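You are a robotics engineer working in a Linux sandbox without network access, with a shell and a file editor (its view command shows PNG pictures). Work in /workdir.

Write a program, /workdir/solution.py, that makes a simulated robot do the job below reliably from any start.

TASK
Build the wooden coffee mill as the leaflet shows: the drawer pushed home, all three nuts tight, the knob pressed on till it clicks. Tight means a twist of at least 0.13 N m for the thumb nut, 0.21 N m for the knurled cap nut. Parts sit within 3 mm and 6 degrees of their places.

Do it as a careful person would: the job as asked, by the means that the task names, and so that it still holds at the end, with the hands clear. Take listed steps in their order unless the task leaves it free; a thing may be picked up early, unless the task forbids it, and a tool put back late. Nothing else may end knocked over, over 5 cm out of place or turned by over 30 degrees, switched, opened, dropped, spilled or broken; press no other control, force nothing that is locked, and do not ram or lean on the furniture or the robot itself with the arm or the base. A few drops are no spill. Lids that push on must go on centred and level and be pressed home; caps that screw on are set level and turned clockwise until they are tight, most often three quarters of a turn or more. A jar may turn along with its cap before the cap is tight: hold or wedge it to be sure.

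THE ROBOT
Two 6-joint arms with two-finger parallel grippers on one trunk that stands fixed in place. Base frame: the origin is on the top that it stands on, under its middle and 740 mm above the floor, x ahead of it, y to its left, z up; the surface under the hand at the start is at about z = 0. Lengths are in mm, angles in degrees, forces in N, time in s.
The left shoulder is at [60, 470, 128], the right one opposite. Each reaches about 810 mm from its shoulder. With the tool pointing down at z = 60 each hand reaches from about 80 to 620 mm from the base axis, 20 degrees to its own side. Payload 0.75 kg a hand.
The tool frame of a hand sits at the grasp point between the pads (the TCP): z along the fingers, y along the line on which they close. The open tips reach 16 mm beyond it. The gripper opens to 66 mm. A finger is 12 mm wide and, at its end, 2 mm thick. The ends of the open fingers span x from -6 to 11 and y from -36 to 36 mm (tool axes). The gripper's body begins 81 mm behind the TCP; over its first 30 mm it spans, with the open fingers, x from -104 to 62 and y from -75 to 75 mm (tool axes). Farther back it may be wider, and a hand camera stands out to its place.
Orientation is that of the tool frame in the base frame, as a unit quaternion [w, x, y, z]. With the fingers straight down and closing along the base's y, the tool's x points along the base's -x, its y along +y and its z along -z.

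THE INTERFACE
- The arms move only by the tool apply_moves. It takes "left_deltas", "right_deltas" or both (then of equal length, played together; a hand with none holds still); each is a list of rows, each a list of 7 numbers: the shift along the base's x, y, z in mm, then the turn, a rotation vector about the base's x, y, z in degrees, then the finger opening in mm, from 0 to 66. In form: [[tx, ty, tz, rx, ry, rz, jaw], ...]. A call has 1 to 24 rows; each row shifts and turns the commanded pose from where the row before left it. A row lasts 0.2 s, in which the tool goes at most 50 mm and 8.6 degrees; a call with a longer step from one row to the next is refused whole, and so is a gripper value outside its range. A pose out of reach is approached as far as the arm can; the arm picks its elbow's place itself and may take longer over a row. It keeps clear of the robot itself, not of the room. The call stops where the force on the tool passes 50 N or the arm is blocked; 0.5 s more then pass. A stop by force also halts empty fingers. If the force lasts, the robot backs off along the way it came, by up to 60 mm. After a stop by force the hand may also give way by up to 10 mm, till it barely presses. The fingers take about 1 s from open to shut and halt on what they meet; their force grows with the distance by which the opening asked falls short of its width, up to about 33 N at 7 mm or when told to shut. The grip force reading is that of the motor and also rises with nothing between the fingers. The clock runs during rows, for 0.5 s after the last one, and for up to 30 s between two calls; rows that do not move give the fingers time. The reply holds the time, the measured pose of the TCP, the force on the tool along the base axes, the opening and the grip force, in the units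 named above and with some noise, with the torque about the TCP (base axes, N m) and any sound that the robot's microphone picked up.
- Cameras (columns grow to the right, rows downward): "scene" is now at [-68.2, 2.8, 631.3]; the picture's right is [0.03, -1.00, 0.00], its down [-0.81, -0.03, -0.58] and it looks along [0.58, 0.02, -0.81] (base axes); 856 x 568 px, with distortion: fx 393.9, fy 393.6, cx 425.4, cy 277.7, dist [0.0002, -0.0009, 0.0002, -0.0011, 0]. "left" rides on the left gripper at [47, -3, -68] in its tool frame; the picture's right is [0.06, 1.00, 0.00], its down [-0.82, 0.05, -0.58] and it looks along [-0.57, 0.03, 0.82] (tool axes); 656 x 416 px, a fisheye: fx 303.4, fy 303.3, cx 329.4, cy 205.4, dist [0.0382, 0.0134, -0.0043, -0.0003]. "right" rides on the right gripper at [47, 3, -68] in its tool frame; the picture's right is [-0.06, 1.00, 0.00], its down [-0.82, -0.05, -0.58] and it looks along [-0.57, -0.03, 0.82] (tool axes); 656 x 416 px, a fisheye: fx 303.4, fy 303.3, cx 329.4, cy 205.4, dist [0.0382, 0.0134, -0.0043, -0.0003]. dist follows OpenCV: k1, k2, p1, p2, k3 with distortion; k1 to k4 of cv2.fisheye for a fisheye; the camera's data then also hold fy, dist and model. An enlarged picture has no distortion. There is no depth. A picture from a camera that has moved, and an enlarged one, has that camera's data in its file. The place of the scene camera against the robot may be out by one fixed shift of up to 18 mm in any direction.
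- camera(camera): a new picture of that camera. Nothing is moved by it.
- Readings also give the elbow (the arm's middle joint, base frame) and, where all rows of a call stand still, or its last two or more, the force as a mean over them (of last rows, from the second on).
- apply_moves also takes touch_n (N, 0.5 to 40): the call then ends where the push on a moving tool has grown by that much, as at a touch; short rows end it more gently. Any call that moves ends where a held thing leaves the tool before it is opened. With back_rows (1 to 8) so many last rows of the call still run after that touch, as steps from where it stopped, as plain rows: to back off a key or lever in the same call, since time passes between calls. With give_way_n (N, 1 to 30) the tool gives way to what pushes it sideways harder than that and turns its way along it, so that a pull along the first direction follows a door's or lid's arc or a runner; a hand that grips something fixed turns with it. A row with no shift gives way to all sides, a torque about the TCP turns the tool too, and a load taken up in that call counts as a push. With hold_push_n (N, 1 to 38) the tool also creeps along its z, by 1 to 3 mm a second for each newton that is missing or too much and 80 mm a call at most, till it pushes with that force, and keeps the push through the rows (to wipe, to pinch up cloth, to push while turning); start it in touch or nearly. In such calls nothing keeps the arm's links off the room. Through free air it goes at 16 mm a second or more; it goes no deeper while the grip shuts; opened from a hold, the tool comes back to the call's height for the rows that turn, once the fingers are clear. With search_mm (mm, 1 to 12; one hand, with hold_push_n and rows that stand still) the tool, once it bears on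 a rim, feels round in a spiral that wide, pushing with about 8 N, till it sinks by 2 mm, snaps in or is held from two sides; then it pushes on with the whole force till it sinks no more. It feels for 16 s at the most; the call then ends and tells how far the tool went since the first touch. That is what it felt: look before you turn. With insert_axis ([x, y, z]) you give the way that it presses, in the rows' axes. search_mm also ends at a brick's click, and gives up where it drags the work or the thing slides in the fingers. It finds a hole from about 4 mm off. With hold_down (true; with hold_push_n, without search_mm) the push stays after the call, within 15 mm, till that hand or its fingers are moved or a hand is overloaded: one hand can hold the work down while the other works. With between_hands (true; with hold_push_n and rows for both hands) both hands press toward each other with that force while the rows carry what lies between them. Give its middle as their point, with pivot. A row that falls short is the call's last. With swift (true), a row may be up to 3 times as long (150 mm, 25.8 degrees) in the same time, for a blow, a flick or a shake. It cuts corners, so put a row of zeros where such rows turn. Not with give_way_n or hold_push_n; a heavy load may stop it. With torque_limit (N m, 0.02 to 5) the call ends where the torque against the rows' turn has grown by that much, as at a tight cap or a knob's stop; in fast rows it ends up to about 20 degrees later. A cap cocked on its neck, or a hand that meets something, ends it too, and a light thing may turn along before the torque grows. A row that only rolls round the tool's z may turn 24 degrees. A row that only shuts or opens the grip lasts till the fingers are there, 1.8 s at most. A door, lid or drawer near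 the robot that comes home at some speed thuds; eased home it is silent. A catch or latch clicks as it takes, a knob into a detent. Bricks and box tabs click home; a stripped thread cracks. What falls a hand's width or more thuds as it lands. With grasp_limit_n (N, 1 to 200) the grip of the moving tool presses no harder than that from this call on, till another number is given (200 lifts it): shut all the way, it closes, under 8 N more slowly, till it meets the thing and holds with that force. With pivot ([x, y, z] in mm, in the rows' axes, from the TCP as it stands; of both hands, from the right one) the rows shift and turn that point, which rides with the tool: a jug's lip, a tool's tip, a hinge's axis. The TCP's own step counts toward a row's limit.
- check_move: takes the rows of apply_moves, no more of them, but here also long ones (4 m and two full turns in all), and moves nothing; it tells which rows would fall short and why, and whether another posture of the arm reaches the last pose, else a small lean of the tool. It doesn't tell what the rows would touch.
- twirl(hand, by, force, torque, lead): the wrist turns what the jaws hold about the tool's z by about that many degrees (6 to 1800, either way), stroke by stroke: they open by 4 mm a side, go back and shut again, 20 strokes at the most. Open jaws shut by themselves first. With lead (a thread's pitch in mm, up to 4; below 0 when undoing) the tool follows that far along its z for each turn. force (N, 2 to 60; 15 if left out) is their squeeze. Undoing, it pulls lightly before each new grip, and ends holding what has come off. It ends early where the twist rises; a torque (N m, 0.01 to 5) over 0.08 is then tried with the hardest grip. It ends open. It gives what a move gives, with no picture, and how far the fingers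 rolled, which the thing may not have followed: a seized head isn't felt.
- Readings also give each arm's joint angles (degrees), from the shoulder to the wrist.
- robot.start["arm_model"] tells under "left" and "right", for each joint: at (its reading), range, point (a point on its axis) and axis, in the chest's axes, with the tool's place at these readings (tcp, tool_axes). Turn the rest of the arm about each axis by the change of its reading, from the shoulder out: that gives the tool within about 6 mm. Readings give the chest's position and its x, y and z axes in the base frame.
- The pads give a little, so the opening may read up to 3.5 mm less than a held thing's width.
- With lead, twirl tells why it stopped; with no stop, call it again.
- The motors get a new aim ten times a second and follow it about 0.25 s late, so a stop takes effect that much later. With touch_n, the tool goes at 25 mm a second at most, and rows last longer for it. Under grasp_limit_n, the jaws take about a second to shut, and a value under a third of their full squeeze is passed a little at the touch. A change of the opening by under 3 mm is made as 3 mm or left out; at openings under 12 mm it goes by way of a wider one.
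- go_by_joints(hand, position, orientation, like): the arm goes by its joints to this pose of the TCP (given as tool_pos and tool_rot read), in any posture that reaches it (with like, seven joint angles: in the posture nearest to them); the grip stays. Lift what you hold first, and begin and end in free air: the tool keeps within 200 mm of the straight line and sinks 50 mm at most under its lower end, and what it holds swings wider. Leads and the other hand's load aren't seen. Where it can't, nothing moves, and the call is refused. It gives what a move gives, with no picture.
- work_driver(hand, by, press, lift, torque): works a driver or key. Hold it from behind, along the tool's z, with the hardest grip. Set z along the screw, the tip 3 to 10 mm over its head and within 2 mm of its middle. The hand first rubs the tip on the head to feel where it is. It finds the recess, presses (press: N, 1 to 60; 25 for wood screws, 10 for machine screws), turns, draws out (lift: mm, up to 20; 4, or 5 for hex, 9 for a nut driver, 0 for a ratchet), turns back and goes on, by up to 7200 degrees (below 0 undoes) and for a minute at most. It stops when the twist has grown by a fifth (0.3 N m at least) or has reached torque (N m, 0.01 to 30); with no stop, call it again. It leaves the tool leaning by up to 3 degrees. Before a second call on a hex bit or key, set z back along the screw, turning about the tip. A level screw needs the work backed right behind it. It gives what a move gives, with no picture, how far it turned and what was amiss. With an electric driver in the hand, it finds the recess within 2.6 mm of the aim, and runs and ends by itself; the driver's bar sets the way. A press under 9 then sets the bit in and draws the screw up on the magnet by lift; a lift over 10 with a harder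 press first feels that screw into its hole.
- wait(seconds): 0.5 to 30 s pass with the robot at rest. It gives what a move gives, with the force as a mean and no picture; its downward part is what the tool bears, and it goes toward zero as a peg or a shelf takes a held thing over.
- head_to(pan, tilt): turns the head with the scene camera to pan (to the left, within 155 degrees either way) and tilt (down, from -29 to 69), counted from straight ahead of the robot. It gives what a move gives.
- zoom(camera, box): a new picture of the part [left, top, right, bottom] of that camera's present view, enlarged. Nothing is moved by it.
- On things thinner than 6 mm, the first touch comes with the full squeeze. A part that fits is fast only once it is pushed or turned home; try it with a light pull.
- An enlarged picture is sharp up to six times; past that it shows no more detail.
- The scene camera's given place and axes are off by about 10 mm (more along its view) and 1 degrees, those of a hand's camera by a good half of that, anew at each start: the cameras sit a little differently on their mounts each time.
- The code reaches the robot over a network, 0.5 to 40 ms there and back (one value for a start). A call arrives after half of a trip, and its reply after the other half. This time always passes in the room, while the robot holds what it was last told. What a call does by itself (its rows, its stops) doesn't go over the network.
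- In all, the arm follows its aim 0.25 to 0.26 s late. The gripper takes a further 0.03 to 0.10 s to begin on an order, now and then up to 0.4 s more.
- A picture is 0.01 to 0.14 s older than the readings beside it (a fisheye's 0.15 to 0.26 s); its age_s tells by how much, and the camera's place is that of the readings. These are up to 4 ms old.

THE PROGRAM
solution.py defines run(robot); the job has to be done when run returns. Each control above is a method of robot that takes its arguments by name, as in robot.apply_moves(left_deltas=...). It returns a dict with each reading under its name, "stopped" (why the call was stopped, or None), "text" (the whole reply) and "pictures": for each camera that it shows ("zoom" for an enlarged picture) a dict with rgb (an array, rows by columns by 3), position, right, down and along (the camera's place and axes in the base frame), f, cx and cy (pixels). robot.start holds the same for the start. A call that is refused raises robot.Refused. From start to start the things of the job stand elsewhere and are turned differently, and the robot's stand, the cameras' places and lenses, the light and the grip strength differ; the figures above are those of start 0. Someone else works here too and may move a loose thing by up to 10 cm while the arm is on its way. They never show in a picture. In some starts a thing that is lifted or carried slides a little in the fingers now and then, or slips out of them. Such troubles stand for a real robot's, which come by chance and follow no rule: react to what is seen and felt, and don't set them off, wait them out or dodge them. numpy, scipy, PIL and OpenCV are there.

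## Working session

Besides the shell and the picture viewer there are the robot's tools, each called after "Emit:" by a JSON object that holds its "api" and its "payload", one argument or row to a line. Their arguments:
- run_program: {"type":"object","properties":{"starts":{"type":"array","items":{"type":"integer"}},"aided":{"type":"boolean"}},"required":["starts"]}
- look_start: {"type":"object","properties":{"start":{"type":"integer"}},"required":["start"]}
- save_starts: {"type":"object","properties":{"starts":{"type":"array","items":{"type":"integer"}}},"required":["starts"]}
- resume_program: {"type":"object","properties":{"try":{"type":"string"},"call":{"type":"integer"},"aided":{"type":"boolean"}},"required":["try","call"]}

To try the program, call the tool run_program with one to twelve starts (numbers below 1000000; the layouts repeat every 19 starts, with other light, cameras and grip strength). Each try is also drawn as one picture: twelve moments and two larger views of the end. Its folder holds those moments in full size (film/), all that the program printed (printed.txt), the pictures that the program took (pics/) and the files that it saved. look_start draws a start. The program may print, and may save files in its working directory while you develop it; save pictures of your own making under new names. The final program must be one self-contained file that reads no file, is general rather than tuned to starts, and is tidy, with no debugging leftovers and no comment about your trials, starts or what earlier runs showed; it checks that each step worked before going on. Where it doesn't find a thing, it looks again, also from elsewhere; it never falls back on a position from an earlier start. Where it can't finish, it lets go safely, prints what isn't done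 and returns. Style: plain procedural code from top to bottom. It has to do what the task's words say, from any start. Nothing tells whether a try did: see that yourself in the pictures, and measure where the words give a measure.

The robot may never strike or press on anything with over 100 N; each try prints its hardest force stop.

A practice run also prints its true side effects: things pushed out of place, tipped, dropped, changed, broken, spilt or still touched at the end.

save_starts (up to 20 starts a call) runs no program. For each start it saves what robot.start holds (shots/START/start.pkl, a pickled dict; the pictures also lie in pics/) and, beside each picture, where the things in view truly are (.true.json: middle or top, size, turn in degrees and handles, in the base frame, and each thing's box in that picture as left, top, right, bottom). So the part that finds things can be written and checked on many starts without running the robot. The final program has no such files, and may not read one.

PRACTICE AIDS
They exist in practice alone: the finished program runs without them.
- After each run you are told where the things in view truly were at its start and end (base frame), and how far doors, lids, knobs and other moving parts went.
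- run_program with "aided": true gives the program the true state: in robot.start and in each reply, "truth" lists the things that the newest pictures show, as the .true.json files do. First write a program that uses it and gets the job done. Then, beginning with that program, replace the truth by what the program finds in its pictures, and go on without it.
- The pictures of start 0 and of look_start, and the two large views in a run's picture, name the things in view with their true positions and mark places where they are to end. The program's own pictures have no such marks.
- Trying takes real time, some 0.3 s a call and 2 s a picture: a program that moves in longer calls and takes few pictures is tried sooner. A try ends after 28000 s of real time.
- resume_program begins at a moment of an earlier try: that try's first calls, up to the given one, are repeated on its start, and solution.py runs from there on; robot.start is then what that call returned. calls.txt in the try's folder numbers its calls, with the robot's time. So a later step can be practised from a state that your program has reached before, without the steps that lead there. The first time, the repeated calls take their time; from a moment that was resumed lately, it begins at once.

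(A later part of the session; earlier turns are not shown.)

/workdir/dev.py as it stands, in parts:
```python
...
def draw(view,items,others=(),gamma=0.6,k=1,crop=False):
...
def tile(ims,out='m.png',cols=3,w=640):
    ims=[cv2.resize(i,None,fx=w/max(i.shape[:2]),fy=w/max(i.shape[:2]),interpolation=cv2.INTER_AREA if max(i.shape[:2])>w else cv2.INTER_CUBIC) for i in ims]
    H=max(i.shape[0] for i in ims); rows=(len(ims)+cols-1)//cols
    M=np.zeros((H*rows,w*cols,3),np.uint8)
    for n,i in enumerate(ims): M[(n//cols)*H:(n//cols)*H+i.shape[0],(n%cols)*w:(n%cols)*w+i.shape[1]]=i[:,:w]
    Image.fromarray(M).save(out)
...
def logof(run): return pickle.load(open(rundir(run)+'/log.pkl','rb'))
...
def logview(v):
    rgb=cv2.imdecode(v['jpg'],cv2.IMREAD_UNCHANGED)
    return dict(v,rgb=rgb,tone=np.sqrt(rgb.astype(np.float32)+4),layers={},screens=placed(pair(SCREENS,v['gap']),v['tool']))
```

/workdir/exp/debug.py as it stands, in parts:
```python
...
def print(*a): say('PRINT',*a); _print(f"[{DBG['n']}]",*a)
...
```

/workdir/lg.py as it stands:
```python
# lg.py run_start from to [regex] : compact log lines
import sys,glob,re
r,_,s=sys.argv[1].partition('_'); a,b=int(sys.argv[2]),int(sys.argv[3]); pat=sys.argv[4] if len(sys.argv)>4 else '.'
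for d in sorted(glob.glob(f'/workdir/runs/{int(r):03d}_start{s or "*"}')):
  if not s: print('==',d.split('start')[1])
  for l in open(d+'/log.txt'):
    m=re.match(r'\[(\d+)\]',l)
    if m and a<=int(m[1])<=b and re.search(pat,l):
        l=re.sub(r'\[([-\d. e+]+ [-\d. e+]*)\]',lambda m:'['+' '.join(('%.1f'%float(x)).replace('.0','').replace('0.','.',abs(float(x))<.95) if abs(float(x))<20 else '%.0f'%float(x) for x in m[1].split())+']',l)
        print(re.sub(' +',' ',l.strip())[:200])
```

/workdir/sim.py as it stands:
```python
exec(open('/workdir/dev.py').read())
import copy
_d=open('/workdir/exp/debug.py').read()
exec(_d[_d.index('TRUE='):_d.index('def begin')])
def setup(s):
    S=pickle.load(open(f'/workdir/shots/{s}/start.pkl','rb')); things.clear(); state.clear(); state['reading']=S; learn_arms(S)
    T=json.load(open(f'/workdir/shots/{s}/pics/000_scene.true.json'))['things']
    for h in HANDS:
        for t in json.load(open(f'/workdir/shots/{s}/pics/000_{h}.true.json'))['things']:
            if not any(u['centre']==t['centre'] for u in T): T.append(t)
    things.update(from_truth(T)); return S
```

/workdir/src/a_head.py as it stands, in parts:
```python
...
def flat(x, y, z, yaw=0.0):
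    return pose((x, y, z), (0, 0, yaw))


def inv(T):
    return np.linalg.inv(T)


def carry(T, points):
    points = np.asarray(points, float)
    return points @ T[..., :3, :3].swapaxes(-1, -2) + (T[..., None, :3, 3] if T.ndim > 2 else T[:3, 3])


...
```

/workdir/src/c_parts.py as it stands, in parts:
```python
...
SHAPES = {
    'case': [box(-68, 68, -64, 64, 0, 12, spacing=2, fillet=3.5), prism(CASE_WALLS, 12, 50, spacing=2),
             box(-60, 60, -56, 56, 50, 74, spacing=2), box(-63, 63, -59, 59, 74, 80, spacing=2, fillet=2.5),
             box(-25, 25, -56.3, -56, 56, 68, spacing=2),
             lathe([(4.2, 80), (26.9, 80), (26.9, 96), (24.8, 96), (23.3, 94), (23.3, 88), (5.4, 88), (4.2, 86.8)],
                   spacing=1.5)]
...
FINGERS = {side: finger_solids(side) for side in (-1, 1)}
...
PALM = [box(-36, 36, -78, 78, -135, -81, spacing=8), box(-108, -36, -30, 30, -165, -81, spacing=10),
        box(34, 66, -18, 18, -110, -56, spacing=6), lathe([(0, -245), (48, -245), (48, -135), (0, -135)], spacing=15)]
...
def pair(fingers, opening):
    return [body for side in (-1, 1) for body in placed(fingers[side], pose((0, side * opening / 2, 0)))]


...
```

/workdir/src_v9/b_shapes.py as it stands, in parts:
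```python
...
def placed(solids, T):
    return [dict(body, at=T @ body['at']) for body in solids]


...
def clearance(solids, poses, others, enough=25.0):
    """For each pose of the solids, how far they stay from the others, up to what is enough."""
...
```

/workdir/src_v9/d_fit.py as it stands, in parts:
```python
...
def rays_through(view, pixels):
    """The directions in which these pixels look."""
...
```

View /workdir/m.png

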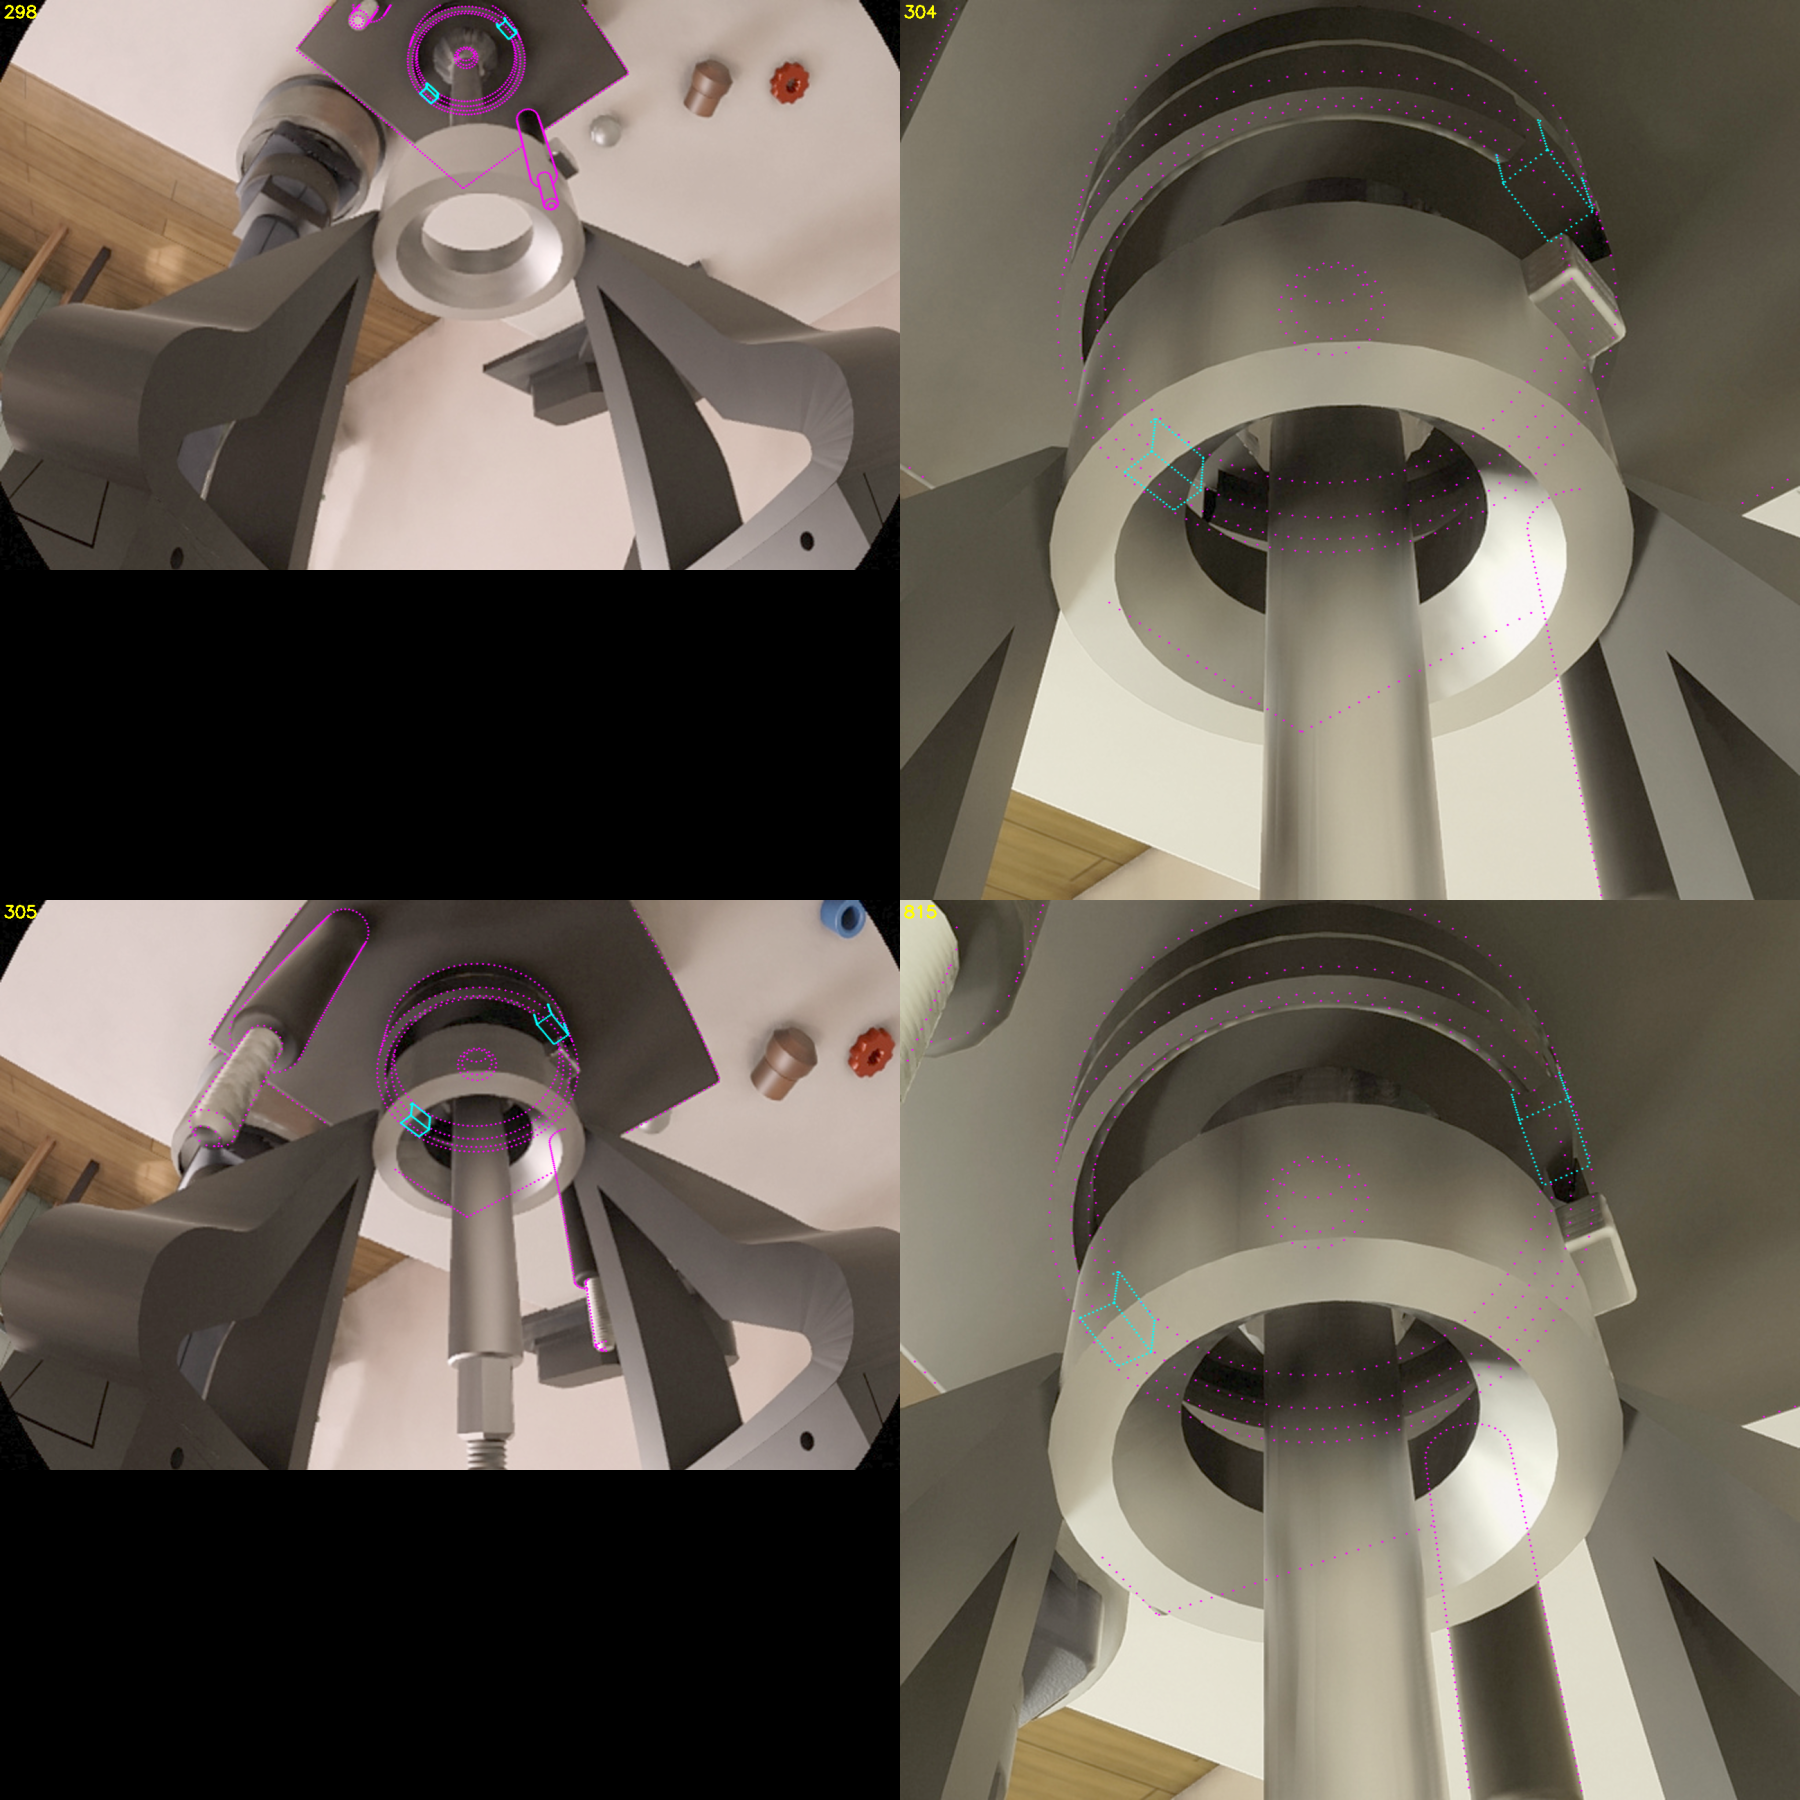

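```bash
cd /workdir && sed -n 1,60p cp.py; cat an23.py; cat > t1.py <<'E'
exec(open('dev.py').read())
L=logof('34_16')
for v in L['views']:
    if v['n'] in (305,330,460,589,718,823):
        th=v['things']
        C=[T for k,T,s,T0 in v['fits'] if k=='mix']; C=C[0] if C else th['case']['at']
        tops=carry(inv(v['tool'])@C,[(50,0,156),(-50,0,156),(0,0,192)])
        print(v['n'],tops.round(1).tolist(),clearance(pair(FINGERS,v['gap']),v['tool'][None],placed(SHAPES['case'][-2:],C)),clearance(PALM,v['tool'][None],placed(SHAPES['shaft'],C@flat(0,0,81))))
E
python3 t1.py
```

```text
exec(open('/workdir/dev.py').read())
import copy
def say(*a): print(*a)
def checkpoint(*a): pass
def at_cp(run,n):
    d=pickle.load(open(rundir(run)+f'/cp{n}.pkl','rb')); things.clear(); state.clear(); things.update(d['things']); state.update(d['state'])
    state['reading']=[c[3] for c in logof(run)['calls'] if c[0]<=n and 'left_tool_pos' in c[3]][-1]
def plot(extra=(),out='m.png'):
    im=np.full((900,1300,3),255,np.uint8); P=lambda p:(int(650-p[1]),int(700-p[0]))
    cv2.polylines(im,[np.array([P(p) for p in state['table'][:,0]])],True,(0,200,0))
    for c,S in [((0,0,0),solids_around()+ROBOT)]+[((255,0,0),e) for e in extra]:
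        for p in all_dots(S): cv2.circle(im,P(p),0,c)
    for n in things:
        if 'at' in things[n]: cv2.putText(im,n,P(place_of(n)[:3,3]+[0,-20,0]),0,.5,(0,0,255))
    Image.fromarray(im).resize((975,675),Image.LANCZOS).save(out)
exec(open('sim.py').read())
import io
SAID=[]
def say(*a): SAID.append(a)
class Stop(Exception): pass
def travel(*a): raise Stop
def setup2(s):
    S=setup(s); state.update(tried={},done=[])
    for h in HANDS:
        state['mount'][h]=inv(arm_pose(h,angles_now(h)))@as_view(S['pictures'][h])['at']
    for n in SEATS:
        if n not in things: things[n]=dict(kind=n.rstrip(' 12'))
    learn_table()
def sim_place(out):
    for goal,bl in work_places():
        state['work place']=goal
        for n in bl:
            p=plan_relay(n,lambda at:0); out.append(f'aside {n} {p[0]:.1f}')
            if p[0]<np.inf: note_place(n,at=p[-1])
        g=gap(place_of('case'),goal)
        if size(g[[0,1,5]])<2: return
        c=best_grip('case',place_of('case'),goal[None],lifts(25)+[nudge(place_of('case'),s*g)@inv(goal) for s in np.linspace(0,1,9)]); out.append(f'slide {g[[0,1,5]].round()} {c[0]:.1f}')
        if c[0]<np.inf: note_place('case',at=goal); return
if __name__=='__main__':
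  for s in map(int,sys.argv[1:]):
    setup2(1007+s); t=time.time(); out=[]
    for n in SEATS:
        if n in('drawer','shaft'): sim_place(out)
        hand=nearer_hand(seat_of(n)[:3,3]); o=''
        if not missing([n]):
            p=plan_for(n,place_of(n))
            if p[0]<np.inf: hand=p[1]
            if p[0]>6: o=f'{n} {p[0]:.1f}'
            if p[0]>8:
                r=plan_relay(n,lambda at:plan_for(n,at)[0]); o+=f' R{r[0]:.1f}'
        note_place(n,seat=in_case(seat_of(n)))
        if n=='drawer':
            note_place(n,seat=in_case(drawer_at(45)))
            try: push_drawer()
            except Stop: o+=f' P{SAID[-1][1]:.1f}/{SAID[-1][3]:.0f}'
            except Failed: o+=' PUSH-FAILS'
            note_place(n,seat=in_case(seat_of(n)))
        if 'nut' in n:
            try: bar_crank(other(hand)) if 'cap' in n else hold_case(other(hand),n)
            except Stop: a=SAID[-1]; o+=f' H{a[1]:.1f}'
            except Failed: o+=' HOLD-FAILS'
        if o: out.append(o)
    print(s,'%.0fs'%(time.time()-t),from_shoulders(place_of('case')[:3,3]).round(),'|'.join(out),flush=True)
305 [[26.6, -35.0, -32.5], [-41.2, 36.1, -13.9], [-16.9, 0.5, -57.9]] [4.17] [22.9]
330 [[27.0, -33.7, -42.6], [-50.5, 26.0, -21.8], [-21.1, -3.9, -67.0]] [2.51] [13.84]
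460 [[26.6, -32.9, -45.3], [-47.0, 31.7, -25.2], [-19.6, -0.6, -70.0]] [0.75] [10.85]
589 [[26.9, -29.3, -44.6], [-51.5, 29.2, -23.9], [-21.6, -0.2, -69.0]] [1.22] [11.78]
718 [[27.0, -32.3, -46.8], [-47.1, 31.8, -26.8], [-19.5, -0.3, -71.5]] [-0.9] [9.27]
823 [[30.4, -24.3, -50.4], [-53.5, 25.2, -27.5], [-20.9, 0.7, -73.7]] [-2.06] [7.16]
```

```bash
cd /workdir && cat > t1.py <<'E'
exec(open('dev.py').read())
L=logof('34_16'); ims=[]
got={}
for v in L['views']:
    if v['hand']=='left' and v['fisheye'] is not None: got.setdefault(round(v['gap']/8),v)
print([(v['n'],v['gap']) for v in got.values()])
for k in sorted(got)[-1:]+sorted(got)[2:3]:
    v=got[k]; V=logview(v); V['screens']=[]
    im=draw(V,[(pair(FINGERS,v['gap'])[:6],v['tool'])],k=2); ims.append(im); print(v['n'],v['gap'],(inv(v['tool'])@v['at'])[:3,3])
tile(ims,cols=1,w=1312)
E
python3 t1.py
```

```text
[(76, 65.9), (216, 11.2), (298, 45.1), (810, 43.8), (844, 2.9), (885, 24.6), (947, 34.6)]
76 65.9 [ 47.43  -8.06 -70.48]
885 24.6 [ 47.43  -8.06 -70.48]
```

View /workdir/m.png

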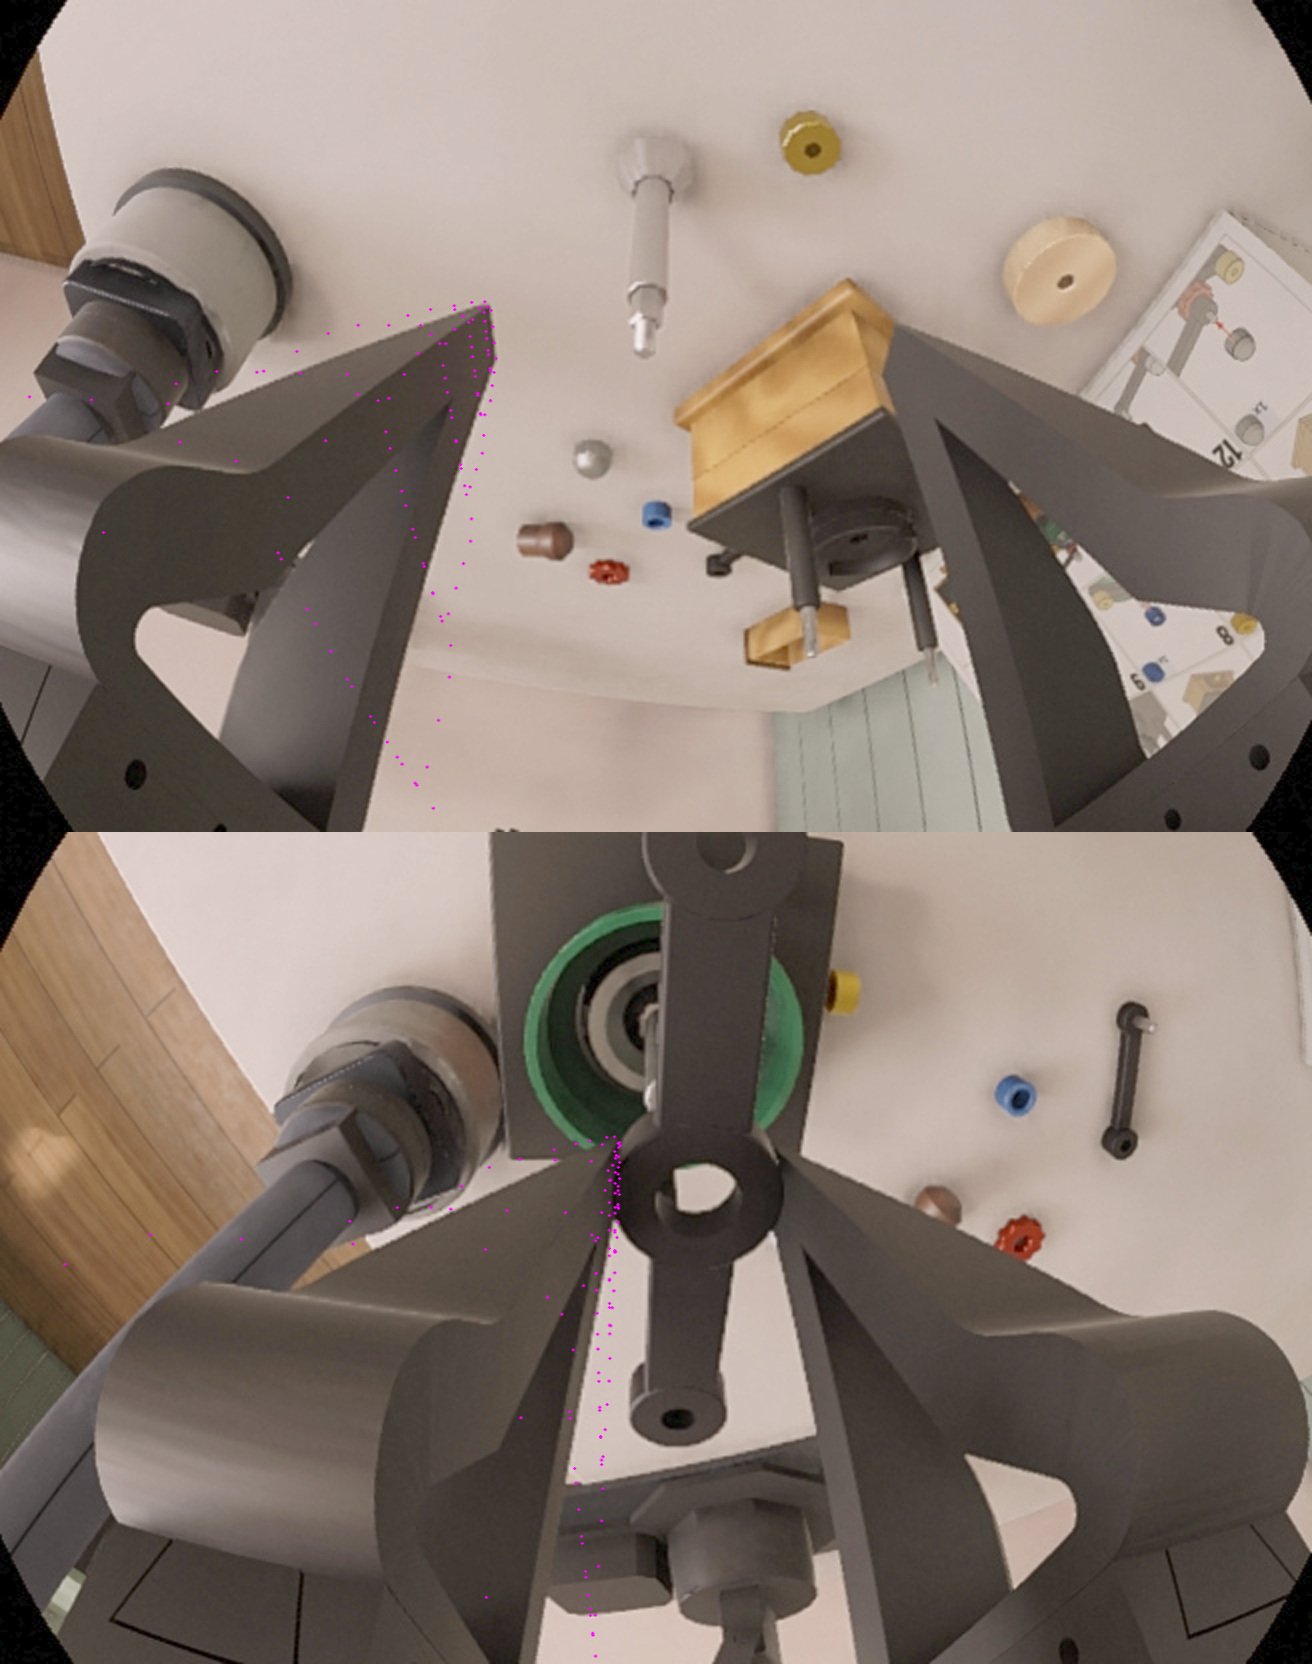

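```bash
cd /workdir && cat > t1.py <<'E'
exec(open('dev.py').read())
L=logof('34_16')
def rays(n,px):
    v=next(v for v in L['views'] if v['n']==n); V=dict(v,at=inv(v['tool'])@v['at'])
    return V['at'][:3,3]+[0,v['gap']/2,0],rays_through(V,(np.array(px)+.5)/2-.5)
o,r=rays(76,[(255,472),(210,468),(170,468),(130,482),(100,510),(82,555),(77,600),(85,650),(105,688),(135,773),(20,828)])
# plane y=-(0.105*(16-z))
n=np.array([0,1,-0.105]); t=(-0.105*16-o@n)/(r@n)
print(o+t[:,None]*r)
def tri(a,b):
    o1,r1=rays(76,[a]);o2,r2=rays(885,[(b[0],b[1]-832)])
    t=np.linalg.lstsq(np.c_[r1[0],-r2[0]],o2-o1,rcond=None)[0]; print(o1+t[0]*r1[0],o2+t[1]*r2[0])
tri((255,472),(497,1322)); tri((105,688),(383,1582))
E
python3 t1.py
```

```text
[[ 18.59  -5.75 -38.81]
 [ 22.12  -6.16 -42.7 ]
 [ 24.61  -6.49 -45.82]
 [ 26.06  -6.83 -49.05]
 [ 26.2   -7.13 -51.86]
 [ 24.98  -7.4  -54.47]
 [ 23.16  -7.61 -56.43]
 [ 20.39  -7.78 -58.07]
 [ 17.32  -7.85 -58.78]
 [ 10.9   -8.16 -61.68]
 [ 17.11  -8.93 -69.04]]
[ 18.3   -6.07 -38.49] [ 18.27  -6.07 -38.51]
[ 16.18  -9.09 -58.34] [ 16.33  -9.1  -57.97]
```

```bash
cd /workdir && python3 lg.py 34_6 308 378 | cut -c1-150 | grep -v "fit mix" | head -70;  python3 lg.py 34_6 728 740 | cut -c1-150
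```

```text
[308] move left 24 cmd [14.8 15.2 42] got [18.4 13.1 36] at [337 151 197] F [10.7 -6.5 1.6] gap 13.5
[309] move left 3 cmd [0 0 0] got [.4 .1 .5] at [338 151 198] F [7.2 -4.6 -1] gap 65.9
[311] SEAT hopper 0.53 [.4 .9 .9 .2 0 -1.5]
[311] CHECKPOINT hopper resume at 309 492.2
[311] ===== bridge 1.8785006035513405 left pitch 0.0
[313] move left 26 cmd [-129 269 -124] got [-132 267 -120] at [206 417 78] F [6.4 -2.5 1] gap 39.9
[314] fit bridge share 0.40 moved [1.4 0 2.1 -.1 0 -.1] 0.4s
[315] TEXT left hand out of reach, approached as far as the arm can: row 3 (row 3: the arm would meet the robot's body; short by 5.0 mm and 0.0 degree
[317] move left 4 cmd [-.6 -.8 -38] got [-.2 .7 -32] at [206 418 46] F [-3.4 2.5 -2.4] gap 39.9
[318] fit bridge share 0.38 moved [.1 -.2 0 0 .2 0] 0.3s
[319] move left 5 cmd [-1.6 .1 -14.7] got [1.4 -.8 -2.9] at [208 417 43] F [1.1 1.2 5.8] gap 39.9
[320] PRINT Trying again, as the fingers do not get round the bridge.
[320] CHECKPOINT failed resume at 320 505.4
[321] move left 8 cmd [1.7 -.1 56] got [1 -1.2 54] at [208 416 96] F [.8 -1.4 -7.2] gap 39.9
[322] move left 14 cmd [56 -266 125] got [59 -260 125] at [268 157 221] F [-4.4 7.4 -4.8] gap 39.9
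[323] move left 3 cmd [0 0 0] got [-.3 -.2 0] at [267 156 221] F [-2.8 2.6 -3.1] gap 65.9
[325] move left 12 cmd [-42 304 -97] got [-38 295 -91] at [230 451 129] F [7.5 -.7 0] gap 65.9
[326] fit bridge share 0.44 moved [.3 -.6 -.1 .8 -.1 -0] 0.3s
[326] ===== bridge 1.4881682606083955 left pitch 0.0
[327] move left 9 cmd [-19.7 -41 -49] got [-24 -38 -50] at [205 413 80] F [7.1 -3.1 .8] gap 39.9
[328] fit bridge share 0.49 moved [-.5 -.5 .3 -.1 -.3 -0] 0.3s
[329] TEXT left hand out of reach, approached as far as the arm can: row 3 (row 3: the arm would meet the robot's body; short by 13.0 mm and 0.0 degre
[331] move left 4 cmd [-1.7 -.7 -40] got [-0 -.2 -24] at [205 413 56] F [-5 4 -3.6] gap 39.9
[332] fit bridge share 0.43 moved [.1 -.2 -.2 -.3 -.4 -0] 0.3s
[333] TEXT left hand out of reach, approached as far as the arm can: row 3 (row 3: the arm would meet the robot's body; short by 3.0 mm and 0.0 degree
[335] move left 5 cmd [-3.6 .9 -14.8] got [.6 -.4 -2.6] at [206 412 54] F [-4.3 2.7 -1.1] gap 39.9
[336] PRINT Trying again, as the fingers do not get round the bridge.
[336] CHECKPOINT failed resume at 336 529.5
[337] move left 10 cmd [60 -260 169] got [61 -256 167] at [266 156 220] F [-3.1 4.7 -1.7] gap 39.9
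[338] move left 3 cmd [0 0 0] got [0 0 0] at [266 156 220] F [-2.8 3.4 -1.5] gap 65.9
[340] move left 12 cmd [-42 302 -96] got [-36 294 -92] at [230 450 128] F [8.5 -.3 .1] gap 65.9
[341] fit bridge share 0.45 moved [.4 .9 .4 .3 .3 -.1] 0.3s
[341] ===== bridge 1.7259137712859987 left pitch 0.0
[342] TEXT left hand out of reach, approached as far as the arm can: row 19 (row 19: the arm would meet the robot's body; short by 2.0 mm and 5.0 degr
[344] move left 21 cmd [-19.5 -35 -48] got [-23 -31 -46] at [207 419 82] F [.1 0 1.8] gap 39.9
[345] fit bridge share 0.48 moved [-1.2 .5 -.5 -.5 .7 0] 0.5s
[346] TEXT left hand out of reach, approached as far as the arm can: row 2 (row 2: the arm would meet the robot's body; short by 3.0 mm and 0.0 degree
[348] move left 4 cmd [-4.9 -.1 -44] got [-1.3 -.1 -24] at [206 418 57] F [1.8 -1.8 -3.7] gap 39.9
[349] fit bridge share 0.43 moved [.3 .3 .1 .2 .6 .1] 0.7s
[350] move left 5 cmd [-2.5 .8 -14.8] got [1.2 -.6 -1.9] at [207 418 56] F [.5 .4 5.1] gap 39.9
[351] PRINT Trying again, as the fingers do not get round the bridge.
[351] CHECKPOINT failed resume at 351 553.2
[352] move left 20 cmd [58 -267 168] got [58 -261 165] at [265 157 220] F [-4.5 6.9 -4.6] gap 39.9
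[353] move left 3 cmd [0 0 0] got [0 -0 0] at [265 157 220] F [-1.7 2.5 -.3] gap 65.9
[355] move left 12 cmd [-42 304 -96] got [-38 294 -91] at [227 451 129] F [7.5 -.3 0] gap 65.9
[356] fit bridge share 0.44 moved [.7 -.5 .1 .8 -.2 -.1] 0.3s
[356] ===== bridge 2.459620257195814 left pitch 15.0
[357] move left 13 cmd [-9.2 -26 -53] got [-8 -25 -50] at [219 426 79] F [.7 .7 4.6] gap 39.9
[358] fit bridge share 0.39 moved [-.5 -0.9 .2 -.2 -.3 .1] 0.6s
[359] move left 4 cmd [-9.4 -7.3 -37] got [-9.5 -6.3 -37] at [210 420 43] F [.1 .9 4.7] gap 39.9
[360] fit bridge share 0.38 moved [-.2 .1 -.1 -.2 -0 -.1] 0.3s
[361] move left 5 cmd [-2.1 -2.4 -11.6] got [-1.7 -2 -11.8] at [208 418 31] F [1.9 .8 6.2] gap 39.9
[362] move left 5 cmd [-1.7 -1.6 -7] got [-.8 -1.3 -4.1] at [207 417 27] F [1.4 .3 5.2] gap 39.9
[363] move left 4 cmd [-1.1 -.4 -4.1] got [0 0 0] at [207 417 27] F [1.5 .2 5.9] gap 39.9
[364] PRINT Trying again, as the fingers do not get round the bridge.
[364] CHECKPOINT failed resume at 364 577.6
[365] move left 8 cmd [12.3 10.7 54] got [10.5 8.9 52] at [218 425 78] F [1.2 -.9 -7.5] gap 39.9
[366] move left 14 cmd [48 -278 145] got [46 -266 141] at [264 160 219] F [-3.2 7.3 -4.5] gap 39.9
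[367] move left 3 cmd [0 0 0] got [0 -.1 0] at [264 160 219] F [-5.3 7.3 -4.6] gap 65.9
[369] move left 12 cmd [-43 302 -96] got [-35 291 -91] at [229 450 128] F [7.2 -1.1 -.6] gap 65.9
[370] fit bridge share 0.45 moved [1 .7 -.1 .4 0 0] 0.3s
[370] ===== bridge 2.5677986167332207 left pitch 15.0
[371] move left 8 cmd [-17.3 -62 -52] got [-21 -55 -52] at [208 396 76] F [1.3 -1.1 4.5] gap 39.9
[372] fit bridge share 0.46 moved [-.7 -.7 -.4 -.2 -.1 -.1] 0.3s
[373] move left 4 cmd [-2.5 8.9 -36] got [-2.9 7 -34] at [205 403 42] F [-.4 -.8 5.3] gap 39.9
[374] fit bridge share 0.48 moved [-.3 -.4 .1 .2 .2 .1] 0.3s
[375] move left 5 cmd [0 4 -11.3] got [.5 3.2 -11.7] at [205 406 30] F [-.5 -1.4 4.7] gap 39.9
[376] move left 5 cmd [-.4 3.2 -7.5] got [-.3 3.1 -5.8] at [205 409 24] F [-.2 -2.4 5.6] gap 39.9
[377] move left 4 cmd [-.1 .7 -3.6] got [0 0 0] at [205 409 24] F [.4 -1.6 4.6] gap 39.9
[378] move left 4 cmd [-.1 .7 -3.6] got [0 0 0] at [205 409 24] F [1.2 -1.2 5.5] gap 39.9
[728] move left 8 cmd [-34 54 21] got [-32 55 28] at [268 149 236] F [4.2 -8.4 3.7] gap 44.7
[729] move left 3 cmd [0 0 0] got [-.1 .1 .1] at [267 149 236] F [4.5 -8.9 3] gap 65.7
[731] fit mix share 0.33 moved [-.8 -.1 -.9 0 .3 -.1] 1.1s
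[731] SEAT wheel 0.35 [-.1 .8 .3 -.1 -.6 18.6]
[731] CHECKPOINT wheel resume at 729 1154.4
[731] ===== crank 1.4303729512919212 left pitch 0.0
[732] move left 14 cmd [-167 -185 -167] got [-167 -181 -159] at [100 -32 76] F [-.4 -3.5 3.8] gap 25.7
[733] fit crank share 0.54 moved [-.9 .5 -1.1 .5 -.1 0] 0.2s
[734] move left 4 cmd [.2 -.7 -38] got [.4 -.9 -36] at [100 -33 40] F [-.6 -3.3 3.5] gap 25.7
[735] fit crank share 0.52 moved [-.5 -.2 .4 .1 0 0] 0.4s
[736] move left 5 cmd [-.5 .2 -12] got [1.5 1.3 -13.4] at [102 -31 27] F [-.7 3.1 3.1] gap 25.7
[737] move left 5 cmd [-2.9 -1 -6.9] got [-.2 -.4 -.7] at [102 -32 26] F [.2 .9 3.4] gap 25.7
[738] move left 5 cmd [-1.8 -.5 -6.4] got [0 0 0] at [102 -32 26] F [-.1 1 4.4] gap 25.7
[739] PRINT Trying again, as the fingers do not get round the crank.
[739] CHECKPOINT failed resume at 739 1166.8
[740] move left 8 cmd [-1 -1.9 63] got [-.5 -1.9 54] at [101 -33 80] F [-1.6 -1.2 -6.1] gap 25.7
```

```bash
cd /workdir && python3 lg.py 34_1 160 255 | cut -c1-150 | head -120
```

```text
[160] move right 5 cmd [6.6 4.5 .3] got [6 4 .9] at [109 -86 41] F [-1.4 -7.8 -.5] gap 55.0
[161] move right 5 cmd [6.6 4.6 -.6] got [7.8 4.8 .3] at [116 -81 41] F [-1.7 -9.5 -.7] gap 55.0
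[162] move right 5 cmd [5 3.7 -.9] got [3.7 2.6 -.4] at [120 -79 40] F [-3 -9.3 -1] gap 55.0
[163] move right 4 cmd [2.1 2.2 -.6] got [2.9 2.1 -.8] at [123 -77 40] F [-2.6 -9.2 .1] gap 55.0
[165] fit drawer share 0.30 moved [-.1 -.1 0 -.2 .2 0] 0.6s
[165] fit mix share 0.35 moved [-.6 -.5 .3 -.1 -.1 -.1] 0.8s
[165] rel [.8 -42 -.1 -.3 -0 .2]
[167] move right 3 cmd [0 0 0] got [.4 -.7 -0] at [123 -77 40] F [-.3 -2.7 -.7] gap 65.0
[168] move right 8 cmd [-5.4 -1.2 54] got [-5.2 .3 47] at [118 -77 86] F [-.7 .7 -7.1] gap 65.0
[168] push 1.195229324940868e-05 right 0.0
[169] move right 11 cmd [-51 -37 -15.7] got [-50 -34 -1.2] at [68 -110 85] F [-.5 1.6 3.5] gap 0.0
[170] move right 5 cmd [.4 -.6 -12] got [-.1 -.4 -11.5] at [68 -111 74] F [0 2.1 4.3] gap 0.0
[171] move right 5 cmd [.4 -.2 -12] got [0 -.7 -12.5] at [68 -112 61] F [-.6 2.7 4.2] gap 0.0
[172] move right 5 cmd [-0 .5 -11.2] got [.3 1.8 -10.9] at [68 -110 50] F [0 2.8 4.5] gap 0.0
[173] move right 4 cmd [.2 -1.3 -3.6] got [-.6 -1.5 -4.4] at [68 -111 46] F [-.4 1.8 5.5] gap 0.0
[174] move right 5 cmd [7.5 9.3 3.2] got [6.8 4.8 -.5] at [74 -106 45] F [-.1 -4.4 .3] gap 0.0
[175] move right 5 cmd [6 4.4 -.2] got [4.2 2.6 -.1] at [79 -104 45] F [-1.7 -11.6 .2] gap 0.0
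[176] move right 5 cmd [7.4 4.5 -.1] got [-.4 1 -0] at [78 -103 45] F [-6.9 -19 6.6] gap 0.0
[177] move right 5 cmd [7.4 4.5 -.1] got [-.5 1.4 .1] at [78 -101 45] F [-9.5 -21 11.9] gap 0.0
[179] move right 4 cmd [-15.8 -11.7 1.4] got [-13.5 -9.8 -.6] at [64 -111 45] F [-.3 11.4 -1.1] gap 0.0
[180] move right 8 cmd [2.6 3.1 57] got [-0 .5 53] at [64 -110 98] F [-.1 -.7 -5.7] gap 0.0
[181] move right 10 cmd [29 -19.8 8.8] got [31 -17.2 15.6] at [95 -127 113] F [-.8 8.9 -.1] gap 0.0
[182] move right 3 cmd [0 0 0] got [.4 -.3 -.1] at [95 -128 113] F [.1 .6 .9] gap 65.9
[184] fit mix share 0.25 moved [.8 1.1 -.8 -0 0 .3] 1.5s
[184] SEAT drawer 0.37 [-1.6 -41 -1.1 1.1 -.4 -1.3]
[184] PRINT Trying again, as the drawer is not home.
[184] CHECKPOINT failed resume at 182 301.1
[185] move right 8 cmd [76 30 109] got [73 29 109] at [168 -98 222] F [-2.9 -8.7 -5.7] gap 65.9
[186] fit mix share 0.27 moved [.8 -.4 -.2 -.3 -0 .1] 1.2s
[186] fit mix share 0.27 moved [.8 -.4 -.2 -.3 -0 .1] 5.3s
[187] move right 8 cmd [-75 -30 -110] got [-74 -28 -109] at [94 -127 113] F [-2.6 8.4 -.8] gap 65.9
[189] fit mix share 0.24 moved [0 1 .7 .1 .1 .2] 0.5s
[189] SEAT drawer 0.28 [-1.4 -43 -.7 .2 -.3 -.8]
[190] move right 18 cmd [119 -85 76] got [121 -84 75] at [215 -211 188] F [.1 1.9 -5.6] gap 65.9
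[192] fit mix share 0.21 moved [.2 -.3 -.7 -.1 -.4 .1] 0.5s
[192] SEAT drawer 0.36 [.1 -50 .2 .7 -.2 -.5]
[192] push 0.007711520182275778 right 0.0
[193] move right 11 cmd [-153 96 -110] got [-155 95 -102] at [60 -116 86] F [.7 2.6 3.9] gap 0.0
[194] move right 5 cmd [1.9 -0 -12] got [2.2 .9 -12.7] at [62 -115 73] F [-.3 2.5 3.7] gap 0.0
[195] move right 5 cmd [-2.8 -.9 -12] got [-.3 -.2 -12] at [62 -115 61] F [.3 2.4 4.3] gap 0.0
[196] move right 5 cmd [-1.3 -.7 -11.5] got [-2.6 -1.6 -11.2] at [60 -117 50] F [1.6 2.6 4.2] gap 0.0
[197] move right 4 cmd [1.8 3 -2.3] got [1 -.3 -5.8] at [61 -117 44] F [-.2 -9.5 -.5] gap 0.0
[198] move right 5 cmd [7 8.9 3.2] got [6.5 7.2 2] at [67 -110 46] F [-1.3 -5.4 -.1] gap 0.0
[199] move right 5 cmd [7.4 2.4 -1.4] got [7.4 2.6 -.4] at [75 -108 46] F [-1 -9.5 -.6] gap 0.0
[200] move right 5 cmd [6.3 5.1 -.9] got [3.9 3.4 -1.1] at [78 -104 44] F [-2.7 -12.5 4.5] gap 0.0
[201] move right 5 cmd [6 5.5 .2] got [-.3 .6 .1] at [78 -103 45] F [-4.9 -18.3 8.8] gap 0.0
[202] move right 5 cmd [7.8 3.9 .2] got [.3 1 -.1] at [78 -102 44] F [-9 -24 10.9] gap 0.0
[204] move right 4 cmd [-15.9 -11.8 1.3] got [-14.1 -9.4 .4] at [64 -112 45] F [-.5 10.4 -2.5] gap 0.0
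[205] move right 8 cmd [1.6 3.5 57] got [.1 .4 53] at [65 -111 98] F [-.4 .8 -7.1] gap 0.0
[206] move right 10 cmd [30 -19.1 9.6] got [30 -15.8 16] at [94 -127 114] F [-1.7 9.5 -.2] gap 0.0
[207] move right 3 cmd [0 0 0] got [.2 -.1 .2] at [94 -127 114] F [1.2 .3 .5] gap 65.6
[209] fit mix share 0.26 moved [.8 1.2 -.6 -.1 .1 -.1] 0.5s
[209] SEAT drawer 0.32 [-2.1 -41 -1 .9 -.4 -1.5]
[209] PRINT Trying again, as the drawer is not home.
[209] CHECKPOINT failed resume at 207 342.4
[210] move right 8 cmd [76 30 109] got [74 30 108] at [168 -98 222] F [-2.2 -9.1 -4.9] gap 65.6
[211] fit mix share 0.27 moved [1 -.8 -.3 -.3 -0 -0] 1.5s
[211] fit mix share 0.27 moved [1 -.8 -.3 -.3 -0 -0] 5.1s
[212] move right 8 cmd [-75 -30 -110] got [-73 -32 -109] at [95 -130 113] F [-1.3 9 0] gap 65.6
[214] fit mix share 0.23 moved [.4 2.4 .3 .2 .1 .4] 1.1s
[214] SEAT drawer 0.37 [-2 -41 -1 1.2 -.6 -1.8]
[214] push 1.2067873525233123e-05 right 0.0
[215] move right 10 cmd [-26 21 -28] got [-27 19.6 -28] at [68 -110 85] F [.1 -9.6 -1.3] gap 0.0
[216] move right 5 cmd [.6 -3.6 -16.2] got [1.1 1.1 -11.8] at [69 -109 73] F [-.1 2 3.8] gap 0.0
[217] move right 5 cmd [-1.1 -.4 -12] got [-.2 -.3 -11.9] at [69 -109 61] F [.5 .8 3.8] gap 0.0
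[218] move right 5 cmd [-.4 -.1 -10.9] got [-.2 1 -9.3] at [69 -108 52] F [1.5 2.1 4.6] gap 0.0
[219] move right 5 cmd [.6 -1.2 -4.4] got [-1.4 -2.1 -6.3] at [67 -110 45] F [-.9 .1 1] gap 0.0
[220] move right 5 cmd [7.8 9.3 4] got [8.4 4.2 1.1] at [76 -106 46] F [-.3 -9.6 .3] gap 0.0
[221] move right 5 cmd [5.3 5.6 -1.1] got [3 5.4 -.4] at [79 -101 46] F [-1.6 -11.5 1.5] gap 0.0
[222] move right 5 cmd [7.4 3.3 -.8] got [0 .1 .1] at [79 -101 46] F [-5 -20 8.2] gap 0.0
[223] move right 5 cmd [8.5 4 -.8] got [.1 .1 0] at [79 -100 46] F [-8.4 -24 19] gap 0.0
[225] move right 4 cmd [-15.9 -11.7 1.5] got [-14.8 -10 .1] at [64 -110 46] F [.8 11.1 -2.3] gap 0.0
[226] move right 8 cmd [2.4 3.4 57] got [.1 2.1 52] at [64 -108 98] F [.3 .1 -6.1] gap 0.0
[227] move right 10 cmd [29 -19.6 7.8] got [29 -17.9 15.1] at [93 -126 113] F [-1.6 8.9 -.8] gap 0.0
[228] move right 3 cmd [0 0 0] got [.3 -.3 -0] at [93 -127 113] F [.6 -1.1 .3] gap 65.9
[230] fit mix share 0.26 moved [1 0 .1 -.1 -.3 .1] 1.2s
[230] SEAT drawer 0.31 [-2.1 -41 -.9 .6 -.3 -1.3]
[230] PRINT Trying again, as the drawer is not home.
[230] CHECKPOINT failed resume at 228 376.8
[231] move right 8 cmd [76 29 109] got [76 30 108] at [169 -97 221] F [-3.1 -8.5 -5.4] gap 65.9
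[232] fit mix share 0.27 moved [.6 -.8 -.6 -.3 -0 .2] 1.2s
[232] fit mix share 0.27 moved [.6 -.8 -.6 -.3 -0 .2] 2.6s
[233] move right 8 cmd [-76 -30 -110] got [-75 -28 -109] at [94 -125 112] F [-2.4 8.8 -.2] gap 65.9
[235] fit mix share 0.24 moved [.1 1 .8 0 .1 -.1] 0.7s
[235] SEAT drawer 0.32 [-2.1 -41 -.9 .7 -.4 -1.4]
[235] push 1.2023811315993076e-05 right 0.0
[236] move right 9 cmd [-26 21 -28] got [-26 15.8 -27] at [69 -109 85] F [.2 -8.9 -1.4] gap 0.0
[237] move right 5 cmd [-.3 -4.8 -16.2] got [-1.4 -.2 -11.8] at [67 -109 73] F [-.2 2.4 3.8] gap 0.0
[238] move right 5 cmd [1.9 -.3 -12] got [2.2 -.8 -13.1] at [70 -110 60] F [.1 2.4 4.3] gap 0.0
[239] move right 5 cmd [-2.8 .6 -10] got [-1.9 .7 -9.1] at [68 -109 51] F [0 2.8 4.3] gap 0.0
[240] move right 4 cmd [1.4 -.3 -3.6] got [1.8 -.2 -3] at [70 -109 48] F [.1 2.6 4.8] gap 0.0
[241] move right 3 cmd [-1.9 -.1 -2.1] got [-1.3 -.3 -2.8] at [68 -110 45] F [.7 1.7 4.1] gap 0.0
[242] move right 5 cmd [8.1 9.2 4.6] got [6.5 4.1 1.9] at [75 -106 47] F [-.6 -8.6 -.4] gap 0.0
[243] move right 5 cmd [7.3 4.7 -1.3] got [4 3.6 -2.4] at [79 -102 44] F [-2.7 -13.5 1.5] gap 0.0
[244] move right 5 cmd [6.2 4.1 1.1] got [.1 .2 .2] at [79 -102 45] F [-3.9 -16.6 2.6] gap 0.0
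[245] move right 5 cmd [8 4.9 1.6] got [14.6 10.9 3] at [93 -91 48] F [-1.6 -8.3 -.4] gap 0.0
[246] move right 5 cmd [6.6 2.3 -2.9] got [6.1 1.9 -2.4] at [100 -89 45] F [-2.6 -10.3 .1] gap 0.0
[247] move right 5 cmd [6.4 4.8 .2] got [5.1 4.3 0] at [105 -85 45] F [-2.8 -10.5 2.3] gap 0.0
[248] move right 5 cmd [7.6 4.2 .1] got [5.9 4.6 .5] at [111 -80 46] F [-3.2 -9.7 1.4] gap 0.0
[249] move right 4 cmd [2.8 1.3 -.5] got [.9 1.6 -.6] at [111 -78 45] F [-4.1 -13.1 4.3] gap 0.0
[250] move right 4 cmd [2.9 1.4 .1] got [.5 .5 0] at [112 -78 45] F [-4.5 -10.6 6.3] gap 0.0
[251] move right 4 cmd [5 .7 .1] got [1.2 1.4 .1] at [113 -76 45] F [-7.2 -10.2 4.7] gap 0.0
[252] move right 4 cmd [-17.2 -13.1 4.5] got [-2.1 -10.7 -1.3] at [111 -87 44] F [2.5 12 -3.5] gap 0.0
[253] move right 3 cmd [-13.6 -.4 1.4] got [-13.5 .4 1.5] at [98 -87 45] F [.7 9.7 -4.9] gap 0.0
[254] move right 8 cmd [.4 3.1 57] got [-.3 -.4 54] at [97 -87 99] F [.8 .2 -6.3] gap 0.0
[255] move right 11 cmd [-3.3 -43 2.3] got [-2.3 -40 12.7] at [95 -127 112] F [-1.2 6.1 1.5] gap 0.0
```

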